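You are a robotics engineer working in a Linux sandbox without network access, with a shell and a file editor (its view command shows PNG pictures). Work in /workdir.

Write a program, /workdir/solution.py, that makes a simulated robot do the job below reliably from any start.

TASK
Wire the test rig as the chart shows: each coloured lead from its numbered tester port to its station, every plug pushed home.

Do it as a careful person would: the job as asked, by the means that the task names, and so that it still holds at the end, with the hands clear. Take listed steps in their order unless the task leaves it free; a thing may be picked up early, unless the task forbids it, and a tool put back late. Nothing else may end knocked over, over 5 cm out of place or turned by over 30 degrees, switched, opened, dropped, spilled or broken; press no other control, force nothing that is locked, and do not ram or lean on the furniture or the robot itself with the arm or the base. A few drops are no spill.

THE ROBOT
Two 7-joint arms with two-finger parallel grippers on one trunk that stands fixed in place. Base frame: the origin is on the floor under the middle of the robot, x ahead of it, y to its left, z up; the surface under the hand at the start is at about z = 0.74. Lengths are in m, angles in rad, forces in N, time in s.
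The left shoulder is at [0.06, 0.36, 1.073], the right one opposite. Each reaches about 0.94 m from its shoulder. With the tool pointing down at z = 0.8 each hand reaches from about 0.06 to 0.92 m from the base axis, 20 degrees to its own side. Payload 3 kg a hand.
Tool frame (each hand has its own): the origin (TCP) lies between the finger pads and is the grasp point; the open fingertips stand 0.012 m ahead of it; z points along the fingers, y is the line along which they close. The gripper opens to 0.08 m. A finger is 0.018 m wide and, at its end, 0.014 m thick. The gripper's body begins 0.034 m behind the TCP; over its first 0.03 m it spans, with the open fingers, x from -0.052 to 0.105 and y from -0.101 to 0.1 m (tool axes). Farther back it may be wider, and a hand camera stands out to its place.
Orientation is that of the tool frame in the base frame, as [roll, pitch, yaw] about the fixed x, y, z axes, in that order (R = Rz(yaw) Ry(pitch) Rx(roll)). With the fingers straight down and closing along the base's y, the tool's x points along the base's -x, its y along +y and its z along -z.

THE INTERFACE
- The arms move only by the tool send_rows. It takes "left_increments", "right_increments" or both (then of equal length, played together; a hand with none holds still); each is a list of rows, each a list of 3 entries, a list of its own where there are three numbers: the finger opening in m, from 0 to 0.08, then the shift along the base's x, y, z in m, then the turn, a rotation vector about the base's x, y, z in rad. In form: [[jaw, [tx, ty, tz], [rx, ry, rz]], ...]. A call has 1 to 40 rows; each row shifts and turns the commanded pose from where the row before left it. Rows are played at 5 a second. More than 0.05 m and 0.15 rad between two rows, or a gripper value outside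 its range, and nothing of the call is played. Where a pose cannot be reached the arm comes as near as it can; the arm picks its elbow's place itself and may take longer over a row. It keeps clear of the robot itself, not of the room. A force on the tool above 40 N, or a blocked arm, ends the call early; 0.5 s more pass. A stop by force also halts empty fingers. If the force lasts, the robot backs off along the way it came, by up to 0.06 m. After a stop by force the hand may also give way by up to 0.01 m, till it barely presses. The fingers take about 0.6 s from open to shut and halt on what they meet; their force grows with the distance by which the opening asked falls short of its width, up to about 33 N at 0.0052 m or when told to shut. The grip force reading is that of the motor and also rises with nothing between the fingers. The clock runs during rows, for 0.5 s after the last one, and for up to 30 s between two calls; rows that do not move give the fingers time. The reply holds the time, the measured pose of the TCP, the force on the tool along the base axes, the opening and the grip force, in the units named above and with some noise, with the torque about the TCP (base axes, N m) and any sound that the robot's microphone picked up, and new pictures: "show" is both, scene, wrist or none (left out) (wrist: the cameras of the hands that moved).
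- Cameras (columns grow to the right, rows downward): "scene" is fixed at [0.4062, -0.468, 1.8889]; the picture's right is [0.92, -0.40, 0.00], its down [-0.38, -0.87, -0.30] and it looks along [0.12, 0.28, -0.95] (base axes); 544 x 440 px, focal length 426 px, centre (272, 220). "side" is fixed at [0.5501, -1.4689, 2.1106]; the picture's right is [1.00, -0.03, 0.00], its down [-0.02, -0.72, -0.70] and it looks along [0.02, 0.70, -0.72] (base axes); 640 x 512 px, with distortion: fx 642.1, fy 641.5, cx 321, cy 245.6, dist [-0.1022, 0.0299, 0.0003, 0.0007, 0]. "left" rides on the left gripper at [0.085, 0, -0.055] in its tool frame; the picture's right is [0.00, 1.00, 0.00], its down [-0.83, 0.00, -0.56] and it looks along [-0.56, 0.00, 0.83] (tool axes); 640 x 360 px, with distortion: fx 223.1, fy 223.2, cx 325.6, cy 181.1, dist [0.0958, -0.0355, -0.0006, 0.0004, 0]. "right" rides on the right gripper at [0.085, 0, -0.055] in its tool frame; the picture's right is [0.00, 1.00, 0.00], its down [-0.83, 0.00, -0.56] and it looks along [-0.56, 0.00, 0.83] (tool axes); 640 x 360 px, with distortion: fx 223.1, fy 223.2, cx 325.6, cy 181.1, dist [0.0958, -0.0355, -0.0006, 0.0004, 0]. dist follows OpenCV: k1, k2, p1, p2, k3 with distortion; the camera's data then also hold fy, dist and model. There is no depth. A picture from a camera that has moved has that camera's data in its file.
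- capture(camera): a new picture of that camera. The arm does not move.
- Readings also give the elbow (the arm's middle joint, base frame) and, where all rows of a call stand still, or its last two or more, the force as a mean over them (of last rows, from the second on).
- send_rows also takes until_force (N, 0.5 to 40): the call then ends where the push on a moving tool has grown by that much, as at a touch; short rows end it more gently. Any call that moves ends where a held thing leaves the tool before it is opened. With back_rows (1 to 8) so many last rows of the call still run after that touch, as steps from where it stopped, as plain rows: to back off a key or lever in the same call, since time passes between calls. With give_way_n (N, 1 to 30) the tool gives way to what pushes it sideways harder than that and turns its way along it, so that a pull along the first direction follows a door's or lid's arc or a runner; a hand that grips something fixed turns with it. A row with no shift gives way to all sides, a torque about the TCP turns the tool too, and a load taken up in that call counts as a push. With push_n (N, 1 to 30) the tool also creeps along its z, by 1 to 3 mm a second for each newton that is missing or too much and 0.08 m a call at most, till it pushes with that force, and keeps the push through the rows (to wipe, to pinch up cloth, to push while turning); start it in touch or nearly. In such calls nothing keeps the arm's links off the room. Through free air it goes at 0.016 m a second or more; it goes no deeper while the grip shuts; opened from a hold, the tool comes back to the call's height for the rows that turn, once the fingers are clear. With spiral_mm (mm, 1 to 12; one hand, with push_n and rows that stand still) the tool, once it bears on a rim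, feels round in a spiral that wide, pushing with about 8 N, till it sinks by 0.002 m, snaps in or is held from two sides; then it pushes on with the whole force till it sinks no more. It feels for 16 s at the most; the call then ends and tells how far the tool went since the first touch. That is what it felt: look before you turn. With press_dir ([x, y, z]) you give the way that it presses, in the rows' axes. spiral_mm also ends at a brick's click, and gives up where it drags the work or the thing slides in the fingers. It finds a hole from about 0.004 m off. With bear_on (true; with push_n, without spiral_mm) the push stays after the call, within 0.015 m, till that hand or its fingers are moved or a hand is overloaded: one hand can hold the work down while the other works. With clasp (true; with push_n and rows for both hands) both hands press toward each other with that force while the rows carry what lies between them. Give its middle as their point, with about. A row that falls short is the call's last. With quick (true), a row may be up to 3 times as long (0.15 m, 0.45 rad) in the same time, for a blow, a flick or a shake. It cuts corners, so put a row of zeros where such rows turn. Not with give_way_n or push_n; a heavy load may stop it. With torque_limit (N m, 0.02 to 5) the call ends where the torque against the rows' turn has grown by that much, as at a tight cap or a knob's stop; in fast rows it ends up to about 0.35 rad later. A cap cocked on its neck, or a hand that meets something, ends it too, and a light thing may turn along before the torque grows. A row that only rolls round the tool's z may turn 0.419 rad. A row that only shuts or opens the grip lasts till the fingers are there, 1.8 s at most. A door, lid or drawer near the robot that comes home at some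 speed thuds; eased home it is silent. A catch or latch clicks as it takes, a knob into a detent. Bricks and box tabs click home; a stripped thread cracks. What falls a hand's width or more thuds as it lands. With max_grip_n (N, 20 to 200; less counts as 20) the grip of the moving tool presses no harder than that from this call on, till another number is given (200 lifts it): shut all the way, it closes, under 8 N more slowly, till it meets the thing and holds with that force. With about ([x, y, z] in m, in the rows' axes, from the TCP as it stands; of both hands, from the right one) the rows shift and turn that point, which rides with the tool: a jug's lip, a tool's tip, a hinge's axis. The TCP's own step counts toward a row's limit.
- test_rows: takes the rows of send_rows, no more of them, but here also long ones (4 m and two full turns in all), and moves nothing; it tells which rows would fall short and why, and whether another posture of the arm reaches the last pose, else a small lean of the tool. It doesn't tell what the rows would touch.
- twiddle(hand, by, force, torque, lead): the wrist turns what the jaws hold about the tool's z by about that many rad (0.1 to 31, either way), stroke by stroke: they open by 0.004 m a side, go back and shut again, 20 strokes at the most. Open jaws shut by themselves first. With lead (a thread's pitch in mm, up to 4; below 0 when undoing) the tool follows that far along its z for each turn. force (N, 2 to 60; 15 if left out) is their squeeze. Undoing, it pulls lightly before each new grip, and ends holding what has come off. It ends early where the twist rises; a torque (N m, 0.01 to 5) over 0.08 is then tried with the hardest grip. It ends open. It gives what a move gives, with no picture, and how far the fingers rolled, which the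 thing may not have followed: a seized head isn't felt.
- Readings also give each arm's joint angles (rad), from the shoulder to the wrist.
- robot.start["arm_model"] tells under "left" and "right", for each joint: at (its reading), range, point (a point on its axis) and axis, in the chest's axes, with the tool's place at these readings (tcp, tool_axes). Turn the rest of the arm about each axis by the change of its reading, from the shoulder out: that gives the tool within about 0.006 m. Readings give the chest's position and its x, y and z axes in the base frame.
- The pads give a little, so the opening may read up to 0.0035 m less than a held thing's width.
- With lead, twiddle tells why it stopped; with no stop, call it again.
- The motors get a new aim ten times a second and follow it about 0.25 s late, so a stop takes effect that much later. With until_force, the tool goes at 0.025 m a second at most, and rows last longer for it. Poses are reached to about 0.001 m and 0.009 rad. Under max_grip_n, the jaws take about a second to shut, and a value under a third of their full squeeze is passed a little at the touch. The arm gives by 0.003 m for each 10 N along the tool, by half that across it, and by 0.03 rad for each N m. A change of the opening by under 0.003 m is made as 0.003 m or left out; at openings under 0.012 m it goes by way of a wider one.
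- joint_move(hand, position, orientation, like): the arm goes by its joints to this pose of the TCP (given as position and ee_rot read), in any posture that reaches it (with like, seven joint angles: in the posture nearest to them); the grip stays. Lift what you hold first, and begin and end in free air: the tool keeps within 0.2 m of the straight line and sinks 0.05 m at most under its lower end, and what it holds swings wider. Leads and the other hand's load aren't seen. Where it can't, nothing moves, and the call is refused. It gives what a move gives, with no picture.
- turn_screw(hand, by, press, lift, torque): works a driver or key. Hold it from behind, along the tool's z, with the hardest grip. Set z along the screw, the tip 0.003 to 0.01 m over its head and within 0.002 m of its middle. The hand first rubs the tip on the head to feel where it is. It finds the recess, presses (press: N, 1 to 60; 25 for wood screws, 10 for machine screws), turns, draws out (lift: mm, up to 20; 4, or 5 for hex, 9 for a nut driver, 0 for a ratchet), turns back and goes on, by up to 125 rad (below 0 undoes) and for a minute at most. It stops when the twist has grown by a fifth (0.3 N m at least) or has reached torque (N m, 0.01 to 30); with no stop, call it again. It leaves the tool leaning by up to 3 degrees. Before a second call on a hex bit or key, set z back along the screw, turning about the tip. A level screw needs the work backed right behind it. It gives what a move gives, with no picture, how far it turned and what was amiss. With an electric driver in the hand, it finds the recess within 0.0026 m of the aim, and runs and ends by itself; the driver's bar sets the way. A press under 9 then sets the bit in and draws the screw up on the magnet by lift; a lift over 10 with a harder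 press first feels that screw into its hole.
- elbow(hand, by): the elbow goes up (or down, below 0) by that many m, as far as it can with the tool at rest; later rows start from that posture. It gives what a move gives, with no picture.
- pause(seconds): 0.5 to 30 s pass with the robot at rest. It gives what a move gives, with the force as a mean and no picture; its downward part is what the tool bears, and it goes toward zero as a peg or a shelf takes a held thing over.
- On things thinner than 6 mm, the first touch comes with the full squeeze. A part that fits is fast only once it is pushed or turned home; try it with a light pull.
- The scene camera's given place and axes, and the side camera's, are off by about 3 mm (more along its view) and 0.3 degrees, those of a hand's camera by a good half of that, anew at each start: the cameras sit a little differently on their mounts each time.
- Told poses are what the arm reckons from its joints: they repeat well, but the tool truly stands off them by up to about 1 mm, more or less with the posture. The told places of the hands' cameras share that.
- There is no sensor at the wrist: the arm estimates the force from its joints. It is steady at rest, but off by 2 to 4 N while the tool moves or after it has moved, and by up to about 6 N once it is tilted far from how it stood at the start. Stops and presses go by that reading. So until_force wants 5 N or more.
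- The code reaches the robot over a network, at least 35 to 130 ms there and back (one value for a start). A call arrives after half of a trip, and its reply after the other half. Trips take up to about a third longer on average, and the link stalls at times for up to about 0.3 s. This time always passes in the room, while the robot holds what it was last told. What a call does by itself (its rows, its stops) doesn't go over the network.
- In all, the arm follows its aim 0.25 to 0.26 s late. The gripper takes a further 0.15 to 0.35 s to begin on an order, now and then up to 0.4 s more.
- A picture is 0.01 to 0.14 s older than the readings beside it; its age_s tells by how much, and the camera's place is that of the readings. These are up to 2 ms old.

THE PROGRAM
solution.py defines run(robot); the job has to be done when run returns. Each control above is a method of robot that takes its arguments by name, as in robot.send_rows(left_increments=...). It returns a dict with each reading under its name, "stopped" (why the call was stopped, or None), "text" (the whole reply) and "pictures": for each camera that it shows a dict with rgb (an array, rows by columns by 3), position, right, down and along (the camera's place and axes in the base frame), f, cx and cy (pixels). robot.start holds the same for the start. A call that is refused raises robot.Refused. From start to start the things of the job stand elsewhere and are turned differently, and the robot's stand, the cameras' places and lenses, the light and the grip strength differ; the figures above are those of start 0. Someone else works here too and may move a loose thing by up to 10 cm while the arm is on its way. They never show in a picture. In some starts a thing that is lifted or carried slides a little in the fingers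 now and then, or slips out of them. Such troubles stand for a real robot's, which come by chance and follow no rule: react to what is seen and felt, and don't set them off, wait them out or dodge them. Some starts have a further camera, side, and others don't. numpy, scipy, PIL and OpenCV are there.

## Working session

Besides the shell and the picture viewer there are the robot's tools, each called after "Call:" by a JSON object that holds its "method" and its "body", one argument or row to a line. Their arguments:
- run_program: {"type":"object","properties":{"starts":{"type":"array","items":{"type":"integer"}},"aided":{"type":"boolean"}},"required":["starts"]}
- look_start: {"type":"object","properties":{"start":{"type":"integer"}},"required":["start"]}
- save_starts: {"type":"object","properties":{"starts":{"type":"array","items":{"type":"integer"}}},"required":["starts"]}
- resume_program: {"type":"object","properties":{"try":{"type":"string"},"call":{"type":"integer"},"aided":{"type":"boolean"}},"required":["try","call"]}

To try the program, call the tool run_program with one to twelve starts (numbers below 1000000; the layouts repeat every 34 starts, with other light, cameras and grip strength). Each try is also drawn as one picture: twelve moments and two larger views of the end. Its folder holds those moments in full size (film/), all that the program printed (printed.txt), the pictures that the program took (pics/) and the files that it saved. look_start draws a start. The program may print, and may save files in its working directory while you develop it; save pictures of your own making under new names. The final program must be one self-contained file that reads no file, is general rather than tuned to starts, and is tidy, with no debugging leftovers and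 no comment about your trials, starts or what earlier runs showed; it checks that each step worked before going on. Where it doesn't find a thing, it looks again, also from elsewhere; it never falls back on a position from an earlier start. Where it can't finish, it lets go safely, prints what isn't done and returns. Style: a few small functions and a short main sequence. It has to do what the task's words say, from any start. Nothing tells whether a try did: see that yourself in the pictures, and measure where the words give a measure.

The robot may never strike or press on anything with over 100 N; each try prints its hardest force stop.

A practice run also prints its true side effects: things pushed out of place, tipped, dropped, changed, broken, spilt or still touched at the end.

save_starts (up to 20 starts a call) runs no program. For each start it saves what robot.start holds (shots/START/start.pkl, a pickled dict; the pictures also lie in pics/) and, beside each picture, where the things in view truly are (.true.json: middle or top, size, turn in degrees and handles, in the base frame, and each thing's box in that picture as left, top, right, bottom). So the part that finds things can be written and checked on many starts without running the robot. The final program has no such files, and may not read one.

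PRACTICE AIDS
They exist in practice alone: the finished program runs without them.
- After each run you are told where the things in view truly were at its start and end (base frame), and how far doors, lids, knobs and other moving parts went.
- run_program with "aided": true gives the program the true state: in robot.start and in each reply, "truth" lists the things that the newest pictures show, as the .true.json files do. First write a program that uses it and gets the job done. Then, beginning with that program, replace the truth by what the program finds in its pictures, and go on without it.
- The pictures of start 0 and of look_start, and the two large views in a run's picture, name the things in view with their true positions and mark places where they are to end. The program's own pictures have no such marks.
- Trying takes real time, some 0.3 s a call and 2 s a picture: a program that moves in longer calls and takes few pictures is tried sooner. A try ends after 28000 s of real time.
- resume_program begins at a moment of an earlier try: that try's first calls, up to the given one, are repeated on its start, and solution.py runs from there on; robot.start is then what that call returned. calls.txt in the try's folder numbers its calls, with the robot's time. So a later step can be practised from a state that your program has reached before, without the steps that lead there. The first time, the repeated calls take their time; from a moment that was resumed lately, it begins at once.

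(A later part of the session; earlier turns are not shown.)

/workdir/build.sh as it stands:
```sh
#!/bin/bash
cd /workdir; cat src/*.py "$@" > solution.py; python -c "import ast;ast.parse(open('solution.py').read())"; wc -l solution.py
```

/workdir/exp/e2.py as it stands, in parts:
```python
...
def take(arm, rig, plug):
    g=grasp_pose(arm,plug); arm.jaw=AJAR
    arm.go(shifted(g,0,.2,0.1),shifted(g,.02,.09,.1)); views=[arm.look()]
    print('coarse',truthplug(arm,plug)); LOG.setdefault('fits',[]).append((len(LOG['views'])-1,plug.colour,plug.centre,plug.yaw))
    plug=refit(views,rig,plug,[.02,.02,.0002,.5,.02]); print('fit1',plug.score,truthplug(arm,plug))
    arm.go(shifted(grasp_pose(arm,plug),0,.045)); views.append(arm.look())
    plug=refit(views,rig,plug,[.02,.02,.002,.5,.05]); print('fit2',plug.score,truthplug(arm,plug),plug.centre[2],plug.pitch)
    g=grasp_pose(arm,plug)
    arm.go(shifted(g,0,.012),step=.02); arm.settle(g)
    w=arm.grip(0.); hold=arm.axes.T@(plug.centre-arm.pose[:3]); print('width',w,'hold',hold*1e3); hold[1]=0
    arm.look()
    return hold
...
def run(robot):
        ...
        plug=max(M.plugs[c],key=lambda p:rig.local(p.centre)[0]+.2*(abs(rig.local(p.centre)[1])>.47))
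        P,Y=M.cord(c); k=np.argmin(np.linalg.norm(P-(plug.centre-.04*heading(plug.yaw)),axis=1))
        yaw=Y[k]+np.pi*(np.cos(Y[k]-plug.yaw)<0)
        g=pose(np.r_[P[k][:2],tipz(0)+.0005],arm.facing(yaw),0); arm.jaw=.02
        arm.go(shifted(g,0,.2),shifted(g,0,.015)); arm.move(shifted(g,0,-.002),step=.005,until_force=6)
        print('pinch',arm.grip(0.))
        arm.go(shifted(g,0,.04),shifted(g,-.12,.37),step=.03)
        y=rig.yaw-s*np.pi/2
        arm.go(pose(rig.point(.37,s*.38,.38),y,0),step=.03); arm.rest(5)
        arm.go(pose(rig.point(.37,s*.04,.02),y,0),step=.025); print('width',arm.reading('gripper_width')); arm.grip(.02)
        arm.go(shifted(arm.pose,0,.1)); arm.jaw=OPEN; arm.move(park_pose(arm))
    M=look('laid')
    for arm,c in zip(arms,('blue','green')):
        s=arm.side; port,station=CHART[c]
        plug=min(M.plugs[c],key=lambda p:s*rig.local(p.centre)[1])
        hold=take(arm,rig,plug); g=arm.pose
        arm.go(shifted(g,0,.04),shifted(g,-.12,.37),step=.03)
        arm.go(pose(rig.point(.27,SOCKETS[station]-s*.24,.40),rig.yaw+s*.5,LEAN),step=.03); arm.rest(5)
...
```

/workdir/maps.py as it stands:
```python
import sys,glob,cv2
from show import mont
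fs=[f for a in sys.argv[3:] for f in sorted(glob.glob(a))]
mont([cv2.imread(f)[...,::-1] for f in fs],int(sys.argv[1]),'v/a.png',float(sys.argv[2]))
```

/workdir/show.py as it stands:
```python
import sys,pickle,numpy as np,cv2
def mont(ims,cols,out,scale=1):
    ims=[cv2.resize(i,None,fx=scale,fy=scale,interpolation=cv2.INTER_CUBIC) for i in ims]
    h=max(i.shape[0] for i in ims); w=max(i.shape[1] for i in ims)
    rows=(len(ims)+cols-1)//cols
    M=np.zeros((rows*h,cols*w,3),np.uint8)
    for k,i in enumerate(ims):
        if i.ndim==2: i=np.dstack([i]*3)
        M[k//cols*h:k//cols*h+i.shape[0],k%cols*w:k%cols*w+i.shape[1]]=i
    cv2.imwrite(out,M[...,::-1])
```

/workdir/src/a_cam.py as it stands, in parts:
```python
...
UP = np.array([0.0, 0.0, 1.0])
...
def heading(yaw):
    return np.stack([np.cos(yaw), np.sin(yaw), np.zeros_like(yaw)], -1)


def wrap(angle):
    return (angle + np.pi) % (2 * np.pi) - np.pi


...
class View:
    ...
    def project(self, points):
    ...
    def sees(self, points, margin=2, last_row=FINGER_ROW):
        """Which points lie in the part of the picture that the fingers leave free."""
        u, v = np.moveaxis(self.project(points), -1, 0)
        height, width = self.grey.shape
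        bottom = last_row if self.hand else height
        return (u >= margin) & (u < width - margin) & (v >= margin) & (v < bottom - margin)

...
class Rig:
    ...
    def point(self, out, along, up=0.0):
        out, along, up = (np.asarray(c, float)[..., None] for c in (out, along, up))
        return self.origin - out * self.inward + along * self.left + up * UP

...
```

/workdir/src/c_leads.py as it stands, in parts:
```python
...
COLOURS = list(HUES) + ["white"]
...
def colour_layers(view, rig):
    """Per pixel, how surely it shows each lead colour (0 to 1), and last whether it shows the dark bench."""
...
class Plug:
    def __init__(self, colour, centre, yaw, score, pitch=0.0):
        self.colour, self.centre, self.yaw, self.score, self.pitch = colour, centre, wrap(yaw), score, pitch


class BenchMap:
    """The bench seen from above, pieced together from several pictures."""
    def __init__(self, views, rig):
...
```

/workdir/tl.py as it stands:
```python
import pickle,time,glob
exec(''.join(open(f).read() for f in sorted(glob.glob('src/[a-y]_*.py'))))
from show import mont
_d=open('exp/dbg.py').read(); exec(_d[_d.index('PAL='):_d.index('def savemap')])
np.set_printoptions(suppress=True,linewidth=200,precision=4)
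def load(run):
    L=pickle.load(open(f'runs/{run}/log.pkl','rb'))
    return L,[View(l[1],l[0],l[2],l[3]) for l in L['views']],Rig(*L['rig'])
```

View /workdir/v/a.png

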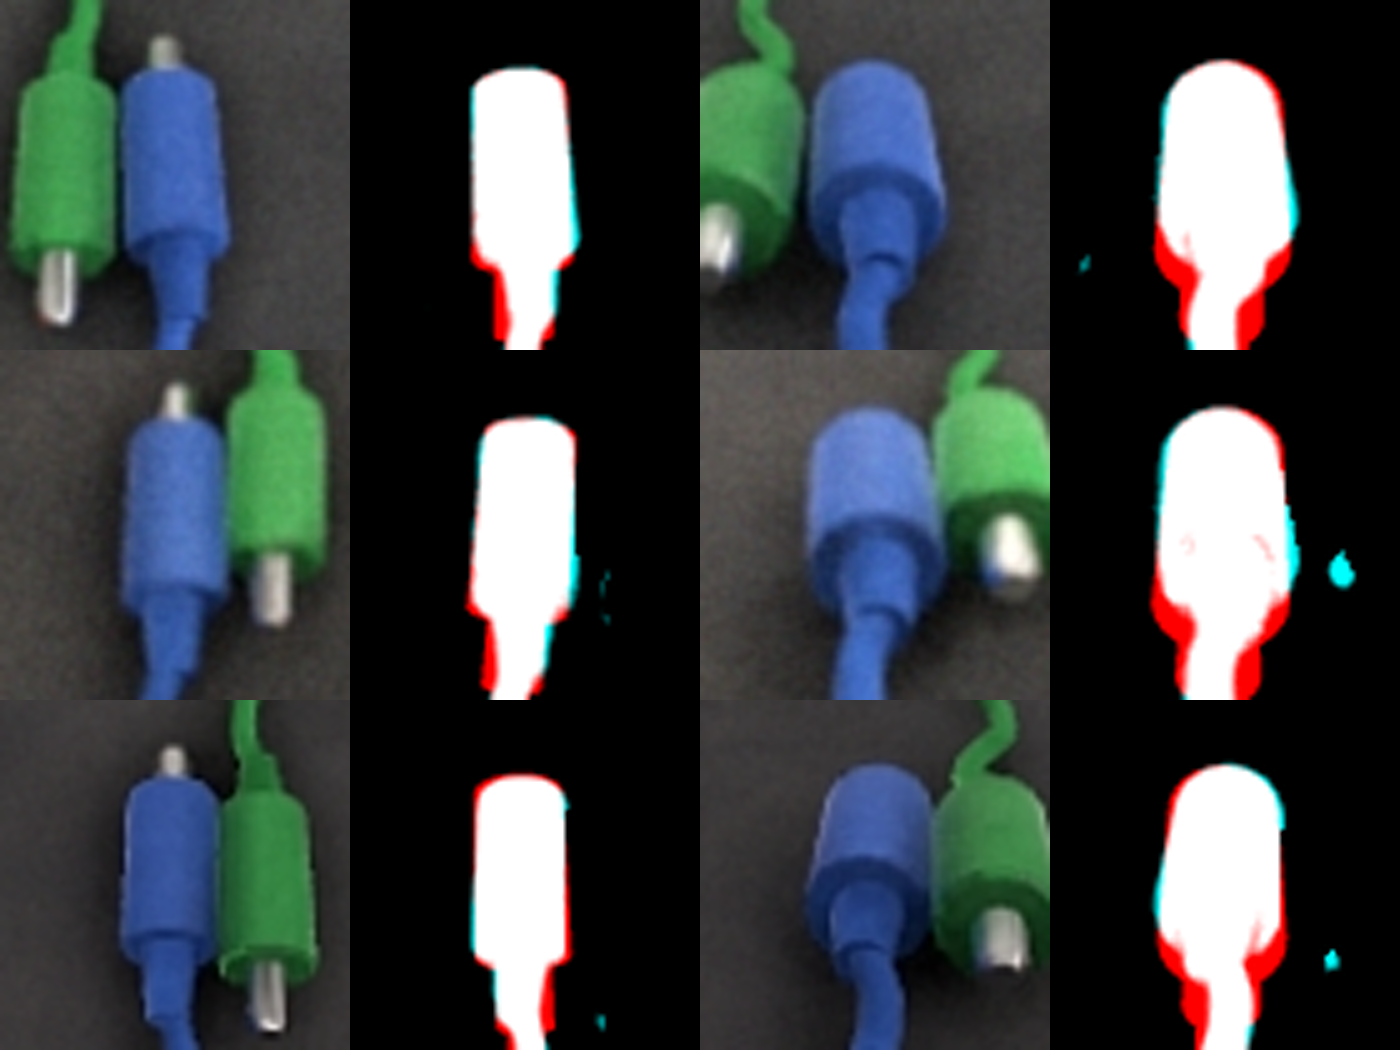

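```bash
cd /workdir; cat > src/f_fit.py <<'EOF'


BODY, PIN, REAR = (-0.013, 0.013, 0.007), (0.013, 0.022, 0.0023), (-0.04, -0.012, 0.009)
WINDOW = 90


def silhouette(view, corner, parts, at):
    """How parts (from, to, radius) of a level plug at (x, y, z, yaw) would look in a window of the picture."""
    axis = heading(at[3])
    angles = np.linspace(0, 2 * np.pi, 24)[:, None]
    circle = np.cos(angles) * np.cross(UP, axis) + np.sin(angles) * UP
    image = np.zeros((6 * WINDOW, 6 * WINDOW), np.uint8)
    for *ends, radius in parts:
        pixels = view.project(np.vstack([at[:3] + end * axis + radius * circle for end in ends]))
        corners = np.round(((pixels - corner) * 6 + 2.5) * 16).astype(np.int32)
        cv2.fillConvexPoly(image, cv2.convexHull(corners), 255, shift=4)
    return cv2.resize(image.astype(np.float32) / 255, (WINDOW, WINDOW), interpolation=cv2.INTER_AREA)


def refit(views, rig, plug, spread):
    """The plug's pose from its outline in close pictures; `spread` is how far x, y, z and yaw may be off."""
    parts = [BODY, PIN] if plug.colour == "white" else [BODY]
    windows = [(view, np.round(view.project(plug.centre)) - WINDOW // 2) for view in views]
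    seen = [cv2.warpAffine(colour_layers(view, rig)[..., COLOURS.index(plug.colour)].copy(),
                           np.c_[np.eye(2), -corner], (WINDOW, WINDOW)) for view, corner in windows]
    start = np.array([*plug.centre, plug.yaw])
    steps = np.diag([0.0004, 0.0004, 0.0004, 0.02])

    def drawn(at, shape):
        return np.array([silhouette(*window, shape, at) for window in windows])

    def residual(at, weight, blur):
        misses = ndimage.gaussian_filter((drawn(at, parts) - seen) * weight, (0, blur, blur))
        return np.concatenate([misses.ravel(), (at - start) / spread])

    at = start
    for blur in (5, 5, 3, 3, 2, 2, 1, 1):
        weight = 1 - drawn(at, [REAR])
        slopes = np.array([residual(at + e, weight, blur) - residual(at - e, weight, blur) for e in steps]).T / 2
        at = at - np.linalg.lstsq(slopes, residual(at, weight, blur))[0] @ steps
    model, around = drawn(at, parts) * weight, drawn(at, [(-0.013, 0.017, 0.011)]) * weight
    score = 1 - (abs(model - seen) * around).sum((1, 2)) / np.maximum(model.sum((1, 2)), 1)
    return Plug(plug.colour, at[:3], at[3], score.min())
EOF
python - <<'EOF'
s=open('/workdir/src/c_leads.py').read()
s=s.replace('''    def __init__(self, colour, centre, yaw, score, pitch=0.0):
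        self.colour, self.centre, self.yaw, self.score, self.pitch = colour, centre, wrap(yaw), score, pitch''','''    def __init__(self, colour, centre, yaw, score):
        self.colour, self.centre, self.yaw, self.score = colour, centre, wrap(yaw), score''')
open('/workdir/src/c_leads.py','w').write(s)
EOF
cat > t5.py <<'EOF'
exec(open('tl.py').read())
import sys
ims=[]
for run in sys.argv[1:]:
  L,V,rig=load(run)
  k,c,centre,yaw=L['fits'][0]
  M=BenchMap(V[k-4:k],rig)
  for plug in [p for c in COLOURS for p in M.plugs[c]]:
    vs=V[k:k+2]; c=plug.colour
    if not all(v.sees(plug.centre,25) for v in vs): continue
    T=[np.array(t['centre']) for t in L['views'][k][5] if t['name']==plug.colour+' plug']
    if not T: T=[plug.centre]
    T=min(T,key=lambda c:np.linalg.norm(c-plug.centre))
    p=refit(vs,rig,plug,[.02,.02,.004,.5]); print(c,((p.centre-T)*1e3).round(1),round(p.yaw-plug.yaw,2),p.score)
    for v in vs:
        corner=np.round(v.project(p.centre))-WINDOW//2; A=np.c_[np.eye(2),-corner]
        rgb=cv2.warpAffine(v.rgb,A,(WINDOW,WINDOW)); lay=cv2.warpAffine(colour_layers(v,rig)[...,COLOURS.index(c)].copy(),A,(WINDOW,WINDOW))
        s=silhouette(v,corner,[BODY],np.r_[p.centre,p.yaw])
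        ims+=[rgb[10:80,10:80][::-1,::-1],(np.dstack([s,lay,lay])*255).astype(np.uint8)[10:80,10:80][::-1,::-1]]
mont(ims,8,'v/a.png',2.5)
EOF
python t5.py 011_start1 011_start9 011_start11
```

```text
red [-1.5 -1.1  0.8] 0.1 0.87653315
green [-1.6 -0.9  3.2] 0.03 0.6863554
blue [-0.4  0.9 -0.1] 0.06 0.9625637
yellow [-1.6  1.8  1. ] -0.09 0.917814
green [-0.3 -0.9  5.4] -0.05 0.6003878
blue [-1.   1.  -0.4] -0.0 0.9202815
white [-2.4 -2.7  1.2] -0.04 0.690151
red [-1.6  0.2  0.1] -0.02 0.9492086
yellow [-0.5  2.2  0.7] -0.0 0.9480573
green [-1.3  0.3  4.5] -0.15 0.5750625
blue [-1.   0.8 -0.4] -0.03 0.9430513
```

View /workdir/v/a.png

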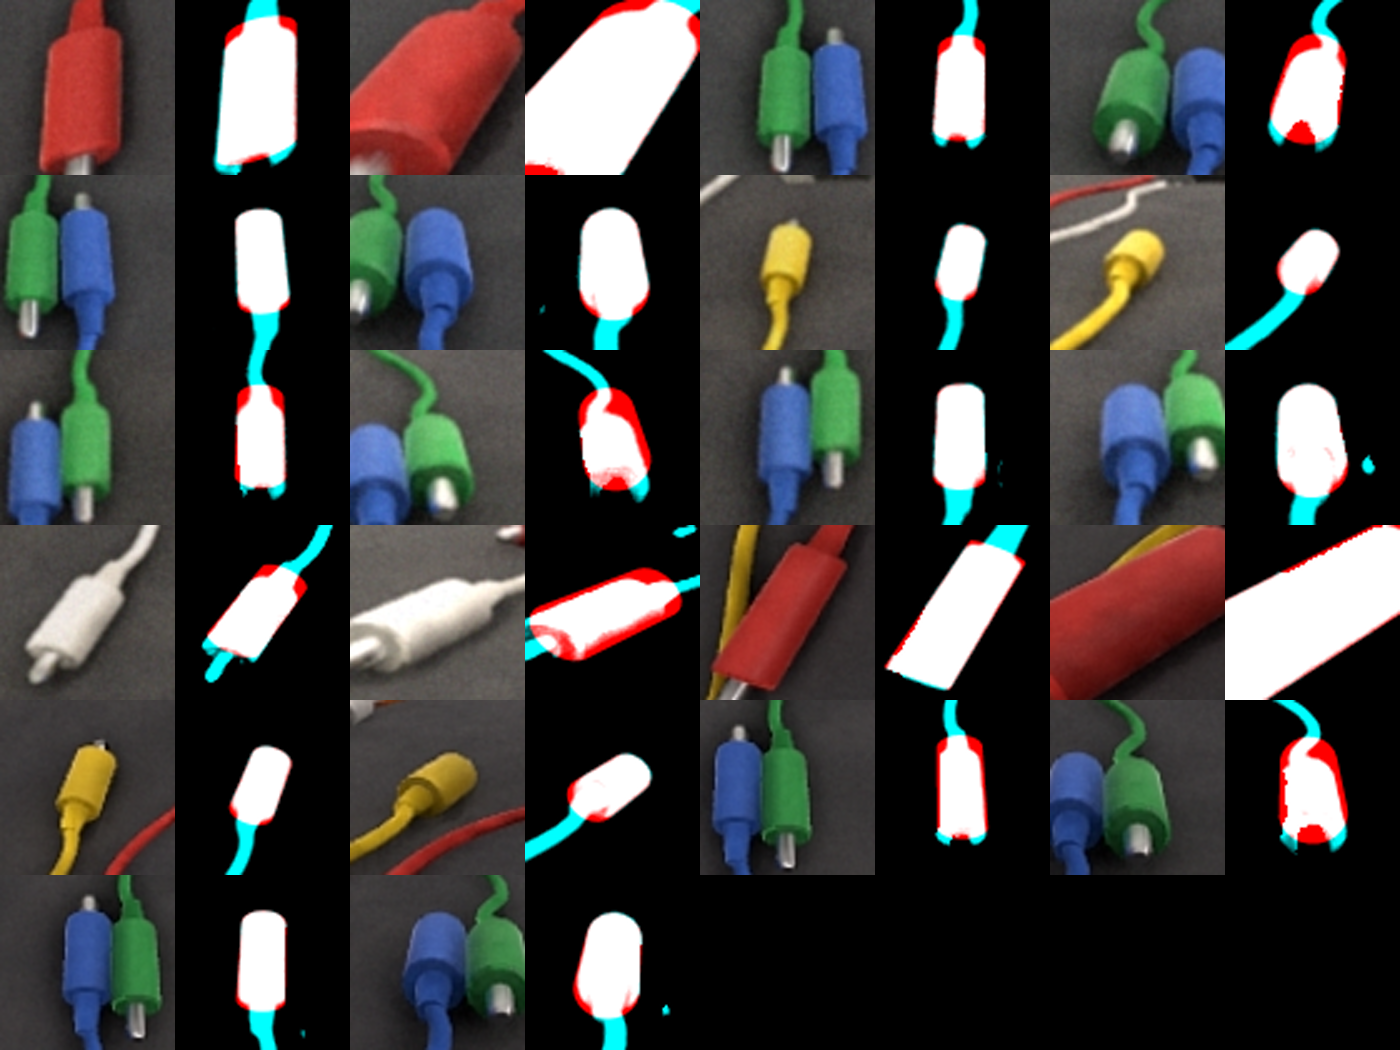

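```bash
cd /workdir; python - <<'EOF'
s=open('exp/e2.py').read()
s=s.replace("[.02,.02,.0002,.5,.02]","[.02,.02,.0002,.5]").replace("[.02,.02,.002,.5,.05]","[.02,.02,.002,.5]").replace(",plug.centre[2],plug.pitch)",",plug.centre[2])")
s=s.replace("rig.point(.37,s*.38,.38)","rig.point(.38,s*.44,.38)").replace("rig.point(.37,s*.04,.02)","rig.point(.38,s*.10,.02)")
open('exp/e2.py','w').write(s)
EOF
./build.sh exp/e2.py exp/dbg.py
```

```text
602 solution.py
```

Call:
{"method": "run_program", "body": {
  "starts": [1,9,11],
  "aided": true
}}

```text
start 1: the program ran to its end; ended at 388 s after 232 calls; force stops 1, the hardest at 40 N; side effects: none; picture: runs/012_start1/film.png
truly, at the start (base frame, m): red lead middle [0.527, -0.241, 0.743]; red plug middle [0.484, -0.055, 0.747], turned 19.0 degrees; red plug middle [0.57, -0.428, 0.747], turned -173.0 degrees; white lead middle [0.717, -0.203, 0.743]; white plug middle [0.706, -0.012, 0.747], turned 15.0 degrees; white plug middle [0.74, -0.394, 0.747], turned 174.0 degrees; blue lead middle [0.617, 0.15, 0.743]; blue plug middle [0.608, 0.341, 0.747], turned 9.0 degrees; blue plug middle [0.624, -0.042, 0.747], turned 170.0 degrees; green lead middle [0.646, -0.31, 0.743]; green plug middle [0.645, -0.119, 0.747], turned 4.0 degrees; green plug middle [0.646, -0.502, 0.747], turned 172.0 degrees; orange lead middle [0.729, -0.388, 0.744]; orange plug middle [0.724, -0.196, 0.747], turned 3.0 degrees; orange plug middle [0.741, -0.58, 0.747], turned 177.0 degrees; yellow lead middle [0.518, 0.124, 0.743]
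truly, at the end (base frame, m): red lead middle [0.526, -0.242, 0.743]; red plug middle [0.484, -0.056, 0.747], turned -169.0 degrees; red plug middle [0.57, -0.428, 0.747], turned -167.0 degrees; white lead middle [0.717, -0.203, 0.743]; white plug middle [0.706, -0.012, 0.747], turned 15.0 degrees; white plug middle [0.74, -0.394, 0.747], turned 174.0 degrees; blue lead middle [0.664, 0.031, 0.759]; blue plug middle [0.76, 0.1, 0.78], turned -83.0 degrees; blue plug middle [0.76, -0.05, 0.78], turned -65.0 degrees; green lead middle [0.688, -0.221, 0.759]; green plug middle [0.759, -0.35, 0.779], turned -40.0 degrees; green plug middle [0.76, -0.09, 0.78], turned 94.0 degrees; orange lead middle [0.729, -0.388, 0.744]; orange plug middle [0.724, -0.196, 0.747], turned 3.0 degrees; orange plug middle [0.741, -0.58, 0.747], turned 177.0 degrees; yellow lead middle [0.518, 0.124, 0.743]

start 9: the program ran to its end; ended at 381 s after 229 calls; force stops 1, the hardest at 40 N; side effects: none; picture: runs/012_start9/film.png
truly, at the start (base frame, m): red lead middle [0.555, -0.288, 0.743]; red plug middle [0.564, -0.097, 0.747], turned 3.0 degrees; red plug middle [0.545, -0.48, 0.747], turned 171.0 degrees; white lead middle [0.531, -0.193, 0.743]; white plug middle [0.529, -0.001, 0.747], turned 4.0 degrees; white plug middle [0.53, -0.384, 0.747], turned 172.0 degrees; blue lead middle [0.56, 0.167, 0.743]; blue plug middle [0.546, 0.359, 0.747], turned 11.0 degrees; blue plug middle [0.573, -0.024, 0.747], turned 172.0 degrees; green lead middle [0.621, -0.251, 0.743]; green plug middle [0.64, -0.061, 0.747], turned -2.0 degrees; green plug middle [0.599, -0.442, 0.747], turned 165.0 degrees; orange lead middle [0.683, -0.217, 0.743];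 orange plug middle [0.676, -0.025, 0.747], turned 5.0 degrees; orange plug middle [0.689, -0.409, 0.747], turned 175.0 degrees; yellow lead middle [0.45, 0.133, 0.743]
truly, at the end (base frame, m): red lead middle [0.555, -0.288, 0.743]; red plug middle [0.564, -0.097, 0.747], turned 3.0 degrees; red plug middle [0.545, -0.48, 0.747], turned 169.0 degrees; white lead middle [0.531, -0.193, 0.743]; white plug middle [0.529, -0.001, 0.747], turned 5.0 degrees; white plug middle [0.53, -0.384, 0.747], turned 172.0 degrees; blue lead middle [0.664, 0.131, 0.758]; blue plug middle [0.759, 0.2, 0.779], turned 1.0 degrees; blue plug middle [0.76, 0.05, 0.78], turned -74.0 degrees; green lead middle [0.688, -0.119, 0.763]; green plug middle [0.76, 0.01, 0.779], turned 124.0 degrees; green plug middle [0.759, -0.25, 0.779], turned -62.0 degrees; orange lead middle [0.683, -0.217, 0.743]; orange plug middle [0.676, -0.025, 0.747], turned 5.0 degrees; orange plug middle [0.689, -0.409, 0.747], turned 175.0 degrees; yellow lead middle [0.45, 0.134, 0.743]

start 11: the program ran to its end; ended at 151 s after 72 calls; force stops 0; side effects: blue lead b is still touched; picture: runs/012_start11/film.png
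truly, at the start (base frame, m): red lead middle [0.411, -0.268, 0.743]; red plug middle [0.434, -0.078, 0.747], turned -4.0 degrees; red plug middle [0.386, -0.458, 0.747], turned 168.0 degrees; white lead middle [0.619, -0.471, 0.743]; white plug middle [0.567, -0.288, 0.747], turned -69.0 degrees; white plug middle [0.665, -0.656, 0.747], turned -148.0 degrees; blue lead middle [0.576, 0.108, 0.743]; blue plug middle [0.583, 0.3, 0.747], turned 5.0 degrees; blue plug middle [0.568, -0.084, 0.747], turned 166.0 degrees; green lead middle [0.646, -0.404, 0.744]; green plug middle [0.681, -0.217, 0.747], turned -26.0 degrees; green plug middle [0.598, -0.588, 0.747], turned -116.0 degrees; orange lead middle [0.578, -0.374, 0.743]; orange plug middle [0.623, -0.187, 0.747], turned 156.0 degrees; orange plug middle [0.532, -0.56, 0.747], turned 30.0 degrees; yellow lead middle [0.435, 0.005, 0.743]
truly, at the end (base frame, m): red lead middle [0.411, -0.268, 0.743]; red plug middle [0.434, -0.078, 0.747], turned -4.0 degrees; red plug middle [0.386, -0.458, 0.747], turned 168.0 degrees; white lead middle [0.619, -0.471, 0.743]; white plug middle [0.567, -0.288, 0.747], turned -29.0 degrees; white plug middle [0.665, -0.656, 0.747], turned -157.0 degrees; blue lead middle [0.383, -0.142, 0.976]; blue plug middle [0.368, -0.104, 0.789], turned -132.0 degrees; blue plug middle [0.452, -0.156, 1.127], turned 97.0 degrees; green lead middle [0.35, -0.39, 0.743]; green plug middle [0.338, -0.58, 0.747], turned -10.0 degrees; green plug middle [0.336, -0.2, 0.747], turned 4.0 degrees; orange lead middle [0.578, -0.374, 0.743]; orange plug middle [0.623, -0.187, 0.747], turned 155.0 degrees; orange plug middle [0.532, -0.56, 0.747], turned 105.0 degrees; yellow lead middle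 [0.435, 0.005, 0.743]
,SOCKETS[station]-s*.24,.40),rig.yaw+s*.5,LEAN),step=.03); arm.rest(5)
    ~~~~~~^^^^^^^^^^^^^^^^^^^^^^^^^^^^^^^^^^^^^^^^^^^^^^^^^^^^^^^^^^^^^^^^^^^^^^^^^^^^
  File "solution.py", line 394, in go
    raise Trouble(self.reply["stopped"] or "the arm fell short")
<run_path>.Trouble: the arm fell short
```

```bash
cd /workdir; sed -n '/coarse/,$p' runs/012_start1/out.txt | grep -v '0.36 *-\?0.42\|-0.15 *\]' | cut -c1-200 | sed 's/   move //' ; sed -n '/coarse/,$p' runs/012_start11/out.txt | cut -c1-200|head -12; python maps.py 2 0.9 'runs/012_start[19]/map0[2-5].png'
```

```text
coarse [ 0.  -2.1 -0.8]
fit1 0.97121876 [-0.7  0.2 -0.8]
left t 133.7 [ 0.388 -0.019  0.801 -1.608  0.524] err [ 0.2  0.1  0.6 -2.   3.4] F [ 1.5 -1.6  0. ] w 0.0263 q [ 0.2  0.5  0.7  2.4  1.4  0.  -2.3]  
fit2 0.96022695 [-0.7  0.7 -0.2] 0.7468399747070047
left t 135.8 [ 0.388 -0.018  0.769 -1.61   0.524] err [ 0.3 -0.4 -0.8 -0.6 -1.6] F [ 0.6 -1.8 -0.4] w 0.0263 q [ 0.1  0.7  0.8  2.3  1.6 -0.1 -2.6]  
left t 136.6 [ 0.388 -0.018  0.757 -1.61   0.524] err [-0.5 -0.2  0.2  0.4 -1.6] F [-0.1 -2.8  1.1] w 0.0263 q [ 0.1  0.7  0.8  2.2  1.7 -0.1 -2.7]  
width 0.0128 hold [-4.47522786  0.37087479 13.94974274]
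left t 142.5 [ 0.392  0.101  1.127 -1.61   0.522] err [-0.3  0.7  1.1  0.   0. ] F [ 1.6 -2.2 -0.4] w 0.0128 q [-0.  -0.6  0.4  2.5  0.8  1.1 -1.6]  
left t 146.7 [ 0.503 -0.14   1.139  0.502  0.524] err [ 0.4 -0.7 -1.3 -5.  -3.6] F [0.9 3.3 2.1] w 0.0128 q [-1.1 -1.   1.5  1.5  0.6  1.3  1. ]  
left t 152.5 [0.714 0.1   0.824 0.002 0.524] err [ 0.1 -0.1  0.8  2.6  1.4] F [-0.2  0.5  1.6] w 0.0128 q [-1.9 -1.   2.3  1.8  1.2  0.3 -0.3]  
ring shift [-0.53420664  0.56207018]
left t 154.3 [0.724 0.099 0.79  0.002 0.524] err [ 0.1 -0.   0.5 -4.2  3.4] F [-0.1  1.5  3. ] w 0.0128 q [-2.  -1.1  2.4  1.7  1.3  0.3 -0.4]  
left t 155.1 [0.736 0.099 0.79  0.002 0.524] err [-0.4 -0.5 -1.1 -5.6 -1.6] F [0.2 2.1 3.6] w 0.0128 q [-2.  -1.1  2.4  1.7  1.3  0.3 -0.3]  
left t 155.9 [0.736 0.099 0.79  0.002 0.524] err [ 0.2  0.2  0.   3.6 -1.6] F [0.5 2.3 3.3] w 0.0128 q [-2.  -1.1  2.4  1.7  1.2  0.3 -0.3]  
 push [-10.    0.4  -0.3] 0.1 None None
 push [-8.8  0.4  0.2] 2.9 None None
 push [-7.7  0.5 -0.2] 6.3 None None
 push [-6.1  0.5 -0.1] 7.8 None None
 push [-5.   0.5 -0.2] 12.9 None None
 push [-2.1  0.4 -0.2] 7.2 snap None
 push [-0.7  0.3  0. ] 10.7 None None
 push [-0.6  0.3  0. ] 17.4 None None
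left t 170.5 [0.714 0.099 0.835 0.002 0.524] err [-0.9 -0.3  0.   3.6 -1.6] F [-1.1  1.7  0.9] w 0.0238 q [-1.9 -1.   2.3  1.8  1.2  0.3 -0.3]  
left t 172.7 [0.649 0.099 0.99  0.002 0.1  ] err [-0.3 -0.   0.2 -0.4  8. ] F [ 0.3 -0.9  0.7] w 0.0238 q [-1.7 -0.7  1.9  1.8  0.8  1.  -0. ]  
left t 200.3 [ 0.464 -0.134  0.846 -2.223  0.1  ] err [ 0.5 -0.2  0.  -0.1  3. ] F [ 0.2 -2.8  1.6] w 0.0264 q [-1.6 -0.8  2.4  1.8  0.8  0.9 -1.9]  
coarse [ 0.2  0.5 -1.8]
fit1 0.9543158 [-0.8  0.3 -1.8]
left t 202.8 [ 0.475 -0.118  0.801 -2.238  0.524] err [-0.  -0.6 -0.1 -1.6 -7.6] F [ 0.6 -1.8  0.8] w 0.0264 q [-1.8 -0.8  2.5  1.8  1.3  1.  -2.3]  
fit2 0.9562177 [-0.4  0.8 -0.9] 0.7470896828557998
left t 205.0 [ 0.475 -0.118  0.769 -2.237  0.524] err [ 0.3  0.9 -0.1 -2.8  1.4] F [-0.5 -1.9  0.1] w 0.0264 q [-1.8 -0.9  2.5  1.8  1.4  1.1 -2.3]  
left t 205.9 [ 0.475 -0.118  0.757 -2.237  0.524] err [-0.9 -0.5 -0.1  1.6  5.4] F [-0.1 -3.3 -0.7] w 0.0264 q [-1.8 -0.9  2.5  1.8  1.4  1.1 -2.4]  
left t 206.7 [ 0.475 -0.118  0.757 -2.237  0.524] err [ 0.4  0.2  0.1  1.6 -3.6] F [-0.1 -3.2 -0.6] w 0.0264 q [-1.8 -0.9  2.5  1.8  1.4  1.1 -2.3]  
width 0.013 hold [-4.78619589 -0.11797446 14.39085699]
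left t 210.2 [ 0.476 -0.117  0.827 -2.235  0.52 ] err [ 0.2 -0.2 -0.3  1.  -0. ] F [-0.2 -3.3 -0.4] w 0.013 q [-1.7 -0.8  2.4  1.8  1.3  1.1 -2.3]  
left t 214.6 [ 0.714 -0.05   0.824  0.002  0.524] err [-0.3  0.8  0.5 -4.6  1.4] F [-0.5  1.6  2.9] w 0.013 q [-1.7 -1.4  2.   1.5  1.2  0.6  0.1]  
ring shift [-0.38875738  0.55069417]
left t 216.4 [ 0.724 -0.05   0.79   0.002  0.524] err [ 0.1 -0.3  0.  -4.6  1.4] F [-1.7  2.3  2.4] w 0.013 q [-1.8 -1.4  2.1  1.4  1.2  0.6  0.1]  
left t 217.2 [ 0.736 -0.05   0.79   0.002  0.524] err [ 0.2  0.6 -0.7  5.6 -0.6] F [-1.4  0.9  2.3] w 0.013 q [-1.8 -1.4  2.1  1.3  1.2  0.6  0.1]  
left t 218.0 [ 0.736 -0.05   0.79   0.002  0.524] err [-0.3 -0.7  0.4  5.6 -0.6] F [-1.4  1.9  1.7] w 0.013 q [-1.8 -1.4  2.1  1.3  1.2  0.6  0.1]  
left t 218.8 [ 0.736 -0.05   0.79   0.002  0.524] err [ 0.3  0.6  0.7 -2.   0.4] F [-0.2  1.8  2.5] w 0.013 q [-1.8 -1.4  2.1  1.3  1.2  0.6  0.1]  
left t 219.6 [ 0.736 -0.05   0.79   0.002  0.524] err [-0.8 -0.4 -0.6 -3.6  1.4] F [-0.7  1.5  2.4] w 0.013 q [-1.8 -1.4  2.1  1.3  1.2  0.6  0.1]  
 push [-10.5  -0.2  -0.6] 1.0 None None
 push [-8.6  0.3 -0.2] 2.1 None None
 push [-7.1  0.2 -0.1] 4.9 None None
 push [-6.5  0.1 -0.3] 7.9 None None
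 push [-5.   0.3  0. ] 10.1 None None
 push [-3.8 -0.  -0.2] 13.8 None None
 push [-0.1 -0.1 -0.4] 8.2 snap None
 push [ 0.3 -0.1 -0.4] 11.3 None None
 push [ 0.4 -0.2 -0.4] 17.3 None None
left t 234.8 [ 0.714 -0.05   0.835  0.002  0.524] err [ 0.3 -0.4  0.5 -2.6  1.4] F [-1.  -0.2  2.4] w 0.024 q [-1.7 -1.3  2.   1.5  1.2  0.6  0.1]  
left t 237.1 [ 0.649 -0.051  0.99   0.002  0.1  ] err [-0.9 -0.5  0.  -3.4 -2. ] F [ 1.1 -0.6 -0.2] w 0.024 q [-1.7 -1.   1.9  1.5  1.   1.3  0.2]  
right t 263.0 [ 0.398 -0.143  0.846  1.442  0.1  ] err [-0.1 -0.   1.1 -4.8  1. ] F [-0.3 -1.5  0.2] w 0.0255 q [ 1.1  0.1 -0.5  2.7  0.4  0.3 -1.2]  
coarse [ 0.2 -1.1 -0.8]
fit1 0.9638162 [-0.7 -0.2 -0.8]
right t 265.4 [ 0.395 -0.162  0.801  1.495  0.524] err [-0.8  0.7 -0.6  2.9 -3.6] F [-0.6  0.2  1.5] w 0.0255 q [ 0.8  0.2 -0.3  2.7  1.7  0.5 -2.6]  
fit2 0.9429339 [-0.9 -0.6 -0.1] 0.746885934559521
right t 267.5 [ 0.395 -0.163  0.769  1.518  0.524] err [-0.3  0.4 -0.5 -2.7  1.4] F [1.9 1.  1.7] w 0.0255 q [ 0.8  0.3 -0.3  2.6  1.8  0.5 -2.7]  
right t 268.3 [ 0.395 -0.163  0.757  1.518  0.524] err [ 0.1 -0.5 -0.4 -1.7  1.4] F [ 2.9 -0.1  1.4] w 0.0255 q [ 0.8  0.4 -0.3  2.6  1.8  0.5 -2.7]  
width 0.0128 hold [-5.17920194  0.24660066 14.3423693 ]
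right t 274.0 [ 0.39  -0.283  1.127  1.524  0.525] err [-0.1 -0.2  0.8 -3.6 -1. ] F [ 0.5  0.9 -0.5] w 0.0128 q [ 0.3 -0.8 -0.3  2.7  0.4  1.2 -1.6]  
right t 278.0 [ 0.503 -0.11   1.139 -0.498  0.524] err [ 0.6 -0.1 -0.6  6.8  3.4] F [-1.3 -1.8  0.7] w 0.0128 q [-0.7 -0.7  1.1  2.3  0.3  0.9  0.8]  
right t 284.1 [ 0.714 -0.35   0.824  0.002  0.524] err [1.1 1.  0.7 6.  0.4] F [ 0.4 -1.4  1.2] w 0.0128 q [-2.7 -0.7  2.9  2.   1.4  0.1 -1.1]  
ring shift [-0.13022183  0.29513555]
right t 285.9 [ 0.724 -0.35   0.789  0.002  0.524] err [ 0.3  1.2  0.2 -1.9  0.4] F [-1.5 -0.2  0.8] w 0.0128 q [-2.7 -0.8  2.8  1.9  1.5  0.1 -1.2]  
right t 286.7 [ 0.736 -0.35   0.789  0.002  0.524] err [ 0.3 -0.8  0.3 -3.   0.4] F [-2.4 -0.7 -1.6] w 0.0128 q [-2.6 -0.8  2.7  1.8  1.5  0.1 -1.1]  
right t 287.5 [ 0.736 -0.35   0.789  0.002  0.524] err [-0.6 -0.9  0.1  4.   0.4] F [-2.3 -0.9 -1.1] w 0.0128 q [-2.6 -0.8  2.7  1.8  1.5  0.2 -1.2]  
right t 288.3 [ 0.736 -0.35   0.789  0.002  0.524] err [ 0.1  0.3 -0.2 -3.6  0.4] F [-2.4  0.2  0. ] w 0.0128 q [-2.6 -0.8  2.7  1.8  1.5  0.2 -1.1]  
 push [-10.6   0.1  -0.5] 3.1 None None
 push [-8.9  0.3 -0.5] 6.0 None None
 push [-8.1  0.3 -0.5] 8.6 None None
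 push [-6.4  0.4 -0.4] 12.9 None None
 push [-5.7  0.4 -0.5] 15.9 None None
 push [-1.7  0.3 -0.2] 10.0 snap None
 push [-1.4  0.2 -0.2] 14.2 None None
 push [-1.3  0.2 -0.1] 21.1 None None
right t 302.4 [ 0.714 -0.35   0.834  0.002  0.524] err [-0.4  0.8  0.2  6.1 -1.6] F [-0.7 -0.5  2.1] w 0.0238 q [-2.3 -0.8  2.3  2.   1.6  0.4 -1.1]  
right t 305.4 [ 0.649 -0.35   0.989  0.002  0.1  ] err [ 0.8  0.4  0.3 -0.7 -1. ] F [ 0.1 -0.9  1. ] w 0.0238 q [-1.9 -0.6  1.8  2.1  0.8  1.  -0.5]  
right t 330.7 [ 0.476 -0.104  0.846  2.358  0.1  ] err [-0.3 -0.4 -0.7  5.6 -6. ] F [0.2 0.8 2.2] w 0.0256 q [-0.4  0.4  0.9  2.4 -0.5  0.6 -1.5]  
coarse [-0.3  0.  -0.8]
fit1 0.96438885 [-0.9 -0.9 -0.8]
right t 333.0 [ 0.489 -0.119  0.801  2.278  0.524] err [-0.3  0.7  0.8  5.7 -3.6] F [0.6 1.4 1.1] w 0.0256 q [-0.7  0.8  1.   2.3 -0.3  0.6 -1.8]  
fit2 0.92449874 [-0.9 -1.  -0.7] 0.7463324452734513
right t 335.1 [ 0.489 -0.119  0.768  2.287  0.524] err [ 0.6 -0.1 -0.6 -2.3  0.4] F [ 0.2 -1.   1.7] w 0.0256 q [-0.6  0.8  0.9  2.3 -0.3  0.6 -1.8]  
right t 335.9 [ 0.489 -0.119  0.756  2.287  0.524] err [-0.1 -0.7  1.8  3.1 -1.6] F [-1.1 -2.1  7.4] w 0.0252 q [-0.6  0.9  0.9  2.2 -0.3  0.6 -1.8]  
right t 336.6 [ 0.489 -0.119  0.756  2.287  0.524] err [ 0.2 -0.4  1.6  3.7 -3.6] F [-3.2 -3.5  9.9] w 0.0248 q [-0.6  0.9  0.9  2.2 -0.3  0.6 -1.8]  
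right t 337.4 [ 0.489 -0.119  0.756  2.287  0.524] err [ 0.  -0.3  1.  -5.9  3.4] F [-3.7 -2.6 13. ] w 0.0249 q [-0.6  0.9  0.9  2.2 -0.3  0.6 -1.8]  
right t 338.2 [ 0.489 -0.119  0.756  2.287  0.524] err [ 0.3 -0.1  0.7  0.7  2.4] F [-4.6 -7.  16.2] w 0.0244 q [-0.6  0.9  0.9  2.2 -0.3  0.6 -1.8]  
width 0.0126 hold [-4.11810347  3.58836181 15.21496764]
right t 342.0 [ 0.492 -0.117  0.827  2.286  0.522] err [-3.4 -1.2 -5.4 -1.9  3. ] F [ 1.5 -0.1 -0.8] w 0.0126 q [-0.7  0.7  1.   2.3 -0.2  0.7 -1.8]  
right t 346.6 [ 0.714 -0.09   0.825  0.002  0.524] err [1.7 0.3 2.  4.  0.4] F [ 0.6 -2.   0.7] w 0.0126 q [ 1.   0.8 -0.5  1.9  0.6  0.1  0.1]  
ring shift [0.28875725 0.20187595]
right t 348.6 [ 0.724 -0.09   0.79   0.002  0.524] err [ 0.4 -0.7  0.7 -3.7  0.4] F [-0.8 -1.   1.1] w 0.0126 q [ 0.9  0.9 -0.5  1.8  0.6  0.1  0.1]  
right t 349.4 [ 0.736 -0.09   0.79   0.002  0.524] err [-1.   0.1 -0.5  4.   0.4] F [-1.  -0.6  0.7] w 0.0126 q [ 0.9  0.9 -0.5  1.7  0.6  0.1  0.1]  
right t 350.3 [ 0.736 -0.09   0.79   0.002  0.524] err [ 0.7  0.5  0.  -4.2  0.4] F [ 0.5 -2.6  0.5] w 0.0126 q [ 0.9  0.9 -0.5  1.7  0.6  0.1  0.1]  
right t 351.1 [ 0.736 -0.09   0.79   0.002  0.524] err [-0.  -0.5  0.   2.6 -3.6] F [ 0.6 -0.7  0.4] w 0.0126 q [ 0.9  0.9 -0.5  1.7  0.6  0.1  0.1]  
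 push [-9.9 -0.4 -0.3] 1.1 None None
 push [-8.3 -0.5  0. ] 3.4 None None
 push [-7.4 -0.5 -0.1] 5.5 None None
 push [-6.  -0.5 -0.1] 8.0 None None
 push [-5.4 -0.4  0.1] 11.3 None None
 push [-4.4 -0.4 -0.2] 14.8 None None
 push [-0.6 -0.3 -0.3] 8.0 snap None
 push [-0.4 -0.2 -0.3] 14.3 None None
 push [-0.3 -0.2 -0.3] 19.9 None None
right t 366.2 [ 0.714 -0.09   0.835  0.002  0.524] err [ 0.6 -0.  -0.4  1.   1.4] F [-0.2 -0.4  1.1] w 0.0236 q [ 1.   0.8 -0.5  1.9  0.6  0.1  0.1]  
right t 368.4 [ 0.649 -0.09   0.99   0.002  0.1  ] err [-1.1  0.6 -0.2  1.6  5. ] F [ 0.5 -0.1 -1. ] w 0.0236 q [ 1.2  0.4 -0.8  1.9  0.3  0.9  0.2]  
real 201.95737099647522
coarse [-2.5 -0.8 -2.6]
fit1 0.9769029 [-1.6 -0.5 -2.6]
   move left t 137.3 [ 0.339 -0.07   0.8   -1.678  0.524] err [-0.8 -1.3  1.   2.5 -3.6] F [-0.3 -0.6  0. ] w 0.0256 q [ 0.1  0.7  0.9  2.5  0.7 -0.2 -1.6]  
fit2 0.9589646 [-1.4  1.5  0.4] 0.7483998756670754
   move left t 139.6 [ 0.339 -0.068  0.77  -1.682  0.524] err [ 0.5 -0.2 -0.2 -3.5 -1.6] F [-1.3  0.3  0.5] w 0.0256 q [ 0.1  0.8  0.9  2.4  0.7 -0.2 -1.6]  
   move left t 140.6 [ 0.339 -0.068  0.758 -1.682  0.524] err [-0.3 -0.2  0.1  3.  -1.6] F [0.4 2.1 0.2] w 0.0256 q [ 0.1  0.8  0.9  2.4  0.6 -0.3 -1.6]  
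width 0.0128 hold [-4.21169742  0.34393313 14.18905313]
   move left t 146.9 [ 0.351  0.052  1.129 -1.677  0.522] err [ 0.2 -0.3 -0.5 -3.4  0. ] F [ 0.  -0.4 -1.1] w 0.0128 q [-1.8  0.7  2.6  2.6  0.1  0.8 -0.9]  
   move left t 151.1 [ 0.453 -0.191  1.138  0.501  0.524] err [ -12.2   32.4   -1.6 -286.5    1.4] F [ 0.2 -1.7  2.1] w 0.0128 q [-1.6 -0.2  2.6  1.8 -0.5  1.1  1.4]  
Traceback (most recent call last):
  File "solution.py", line 598, in run
    try: _run(robot)
```

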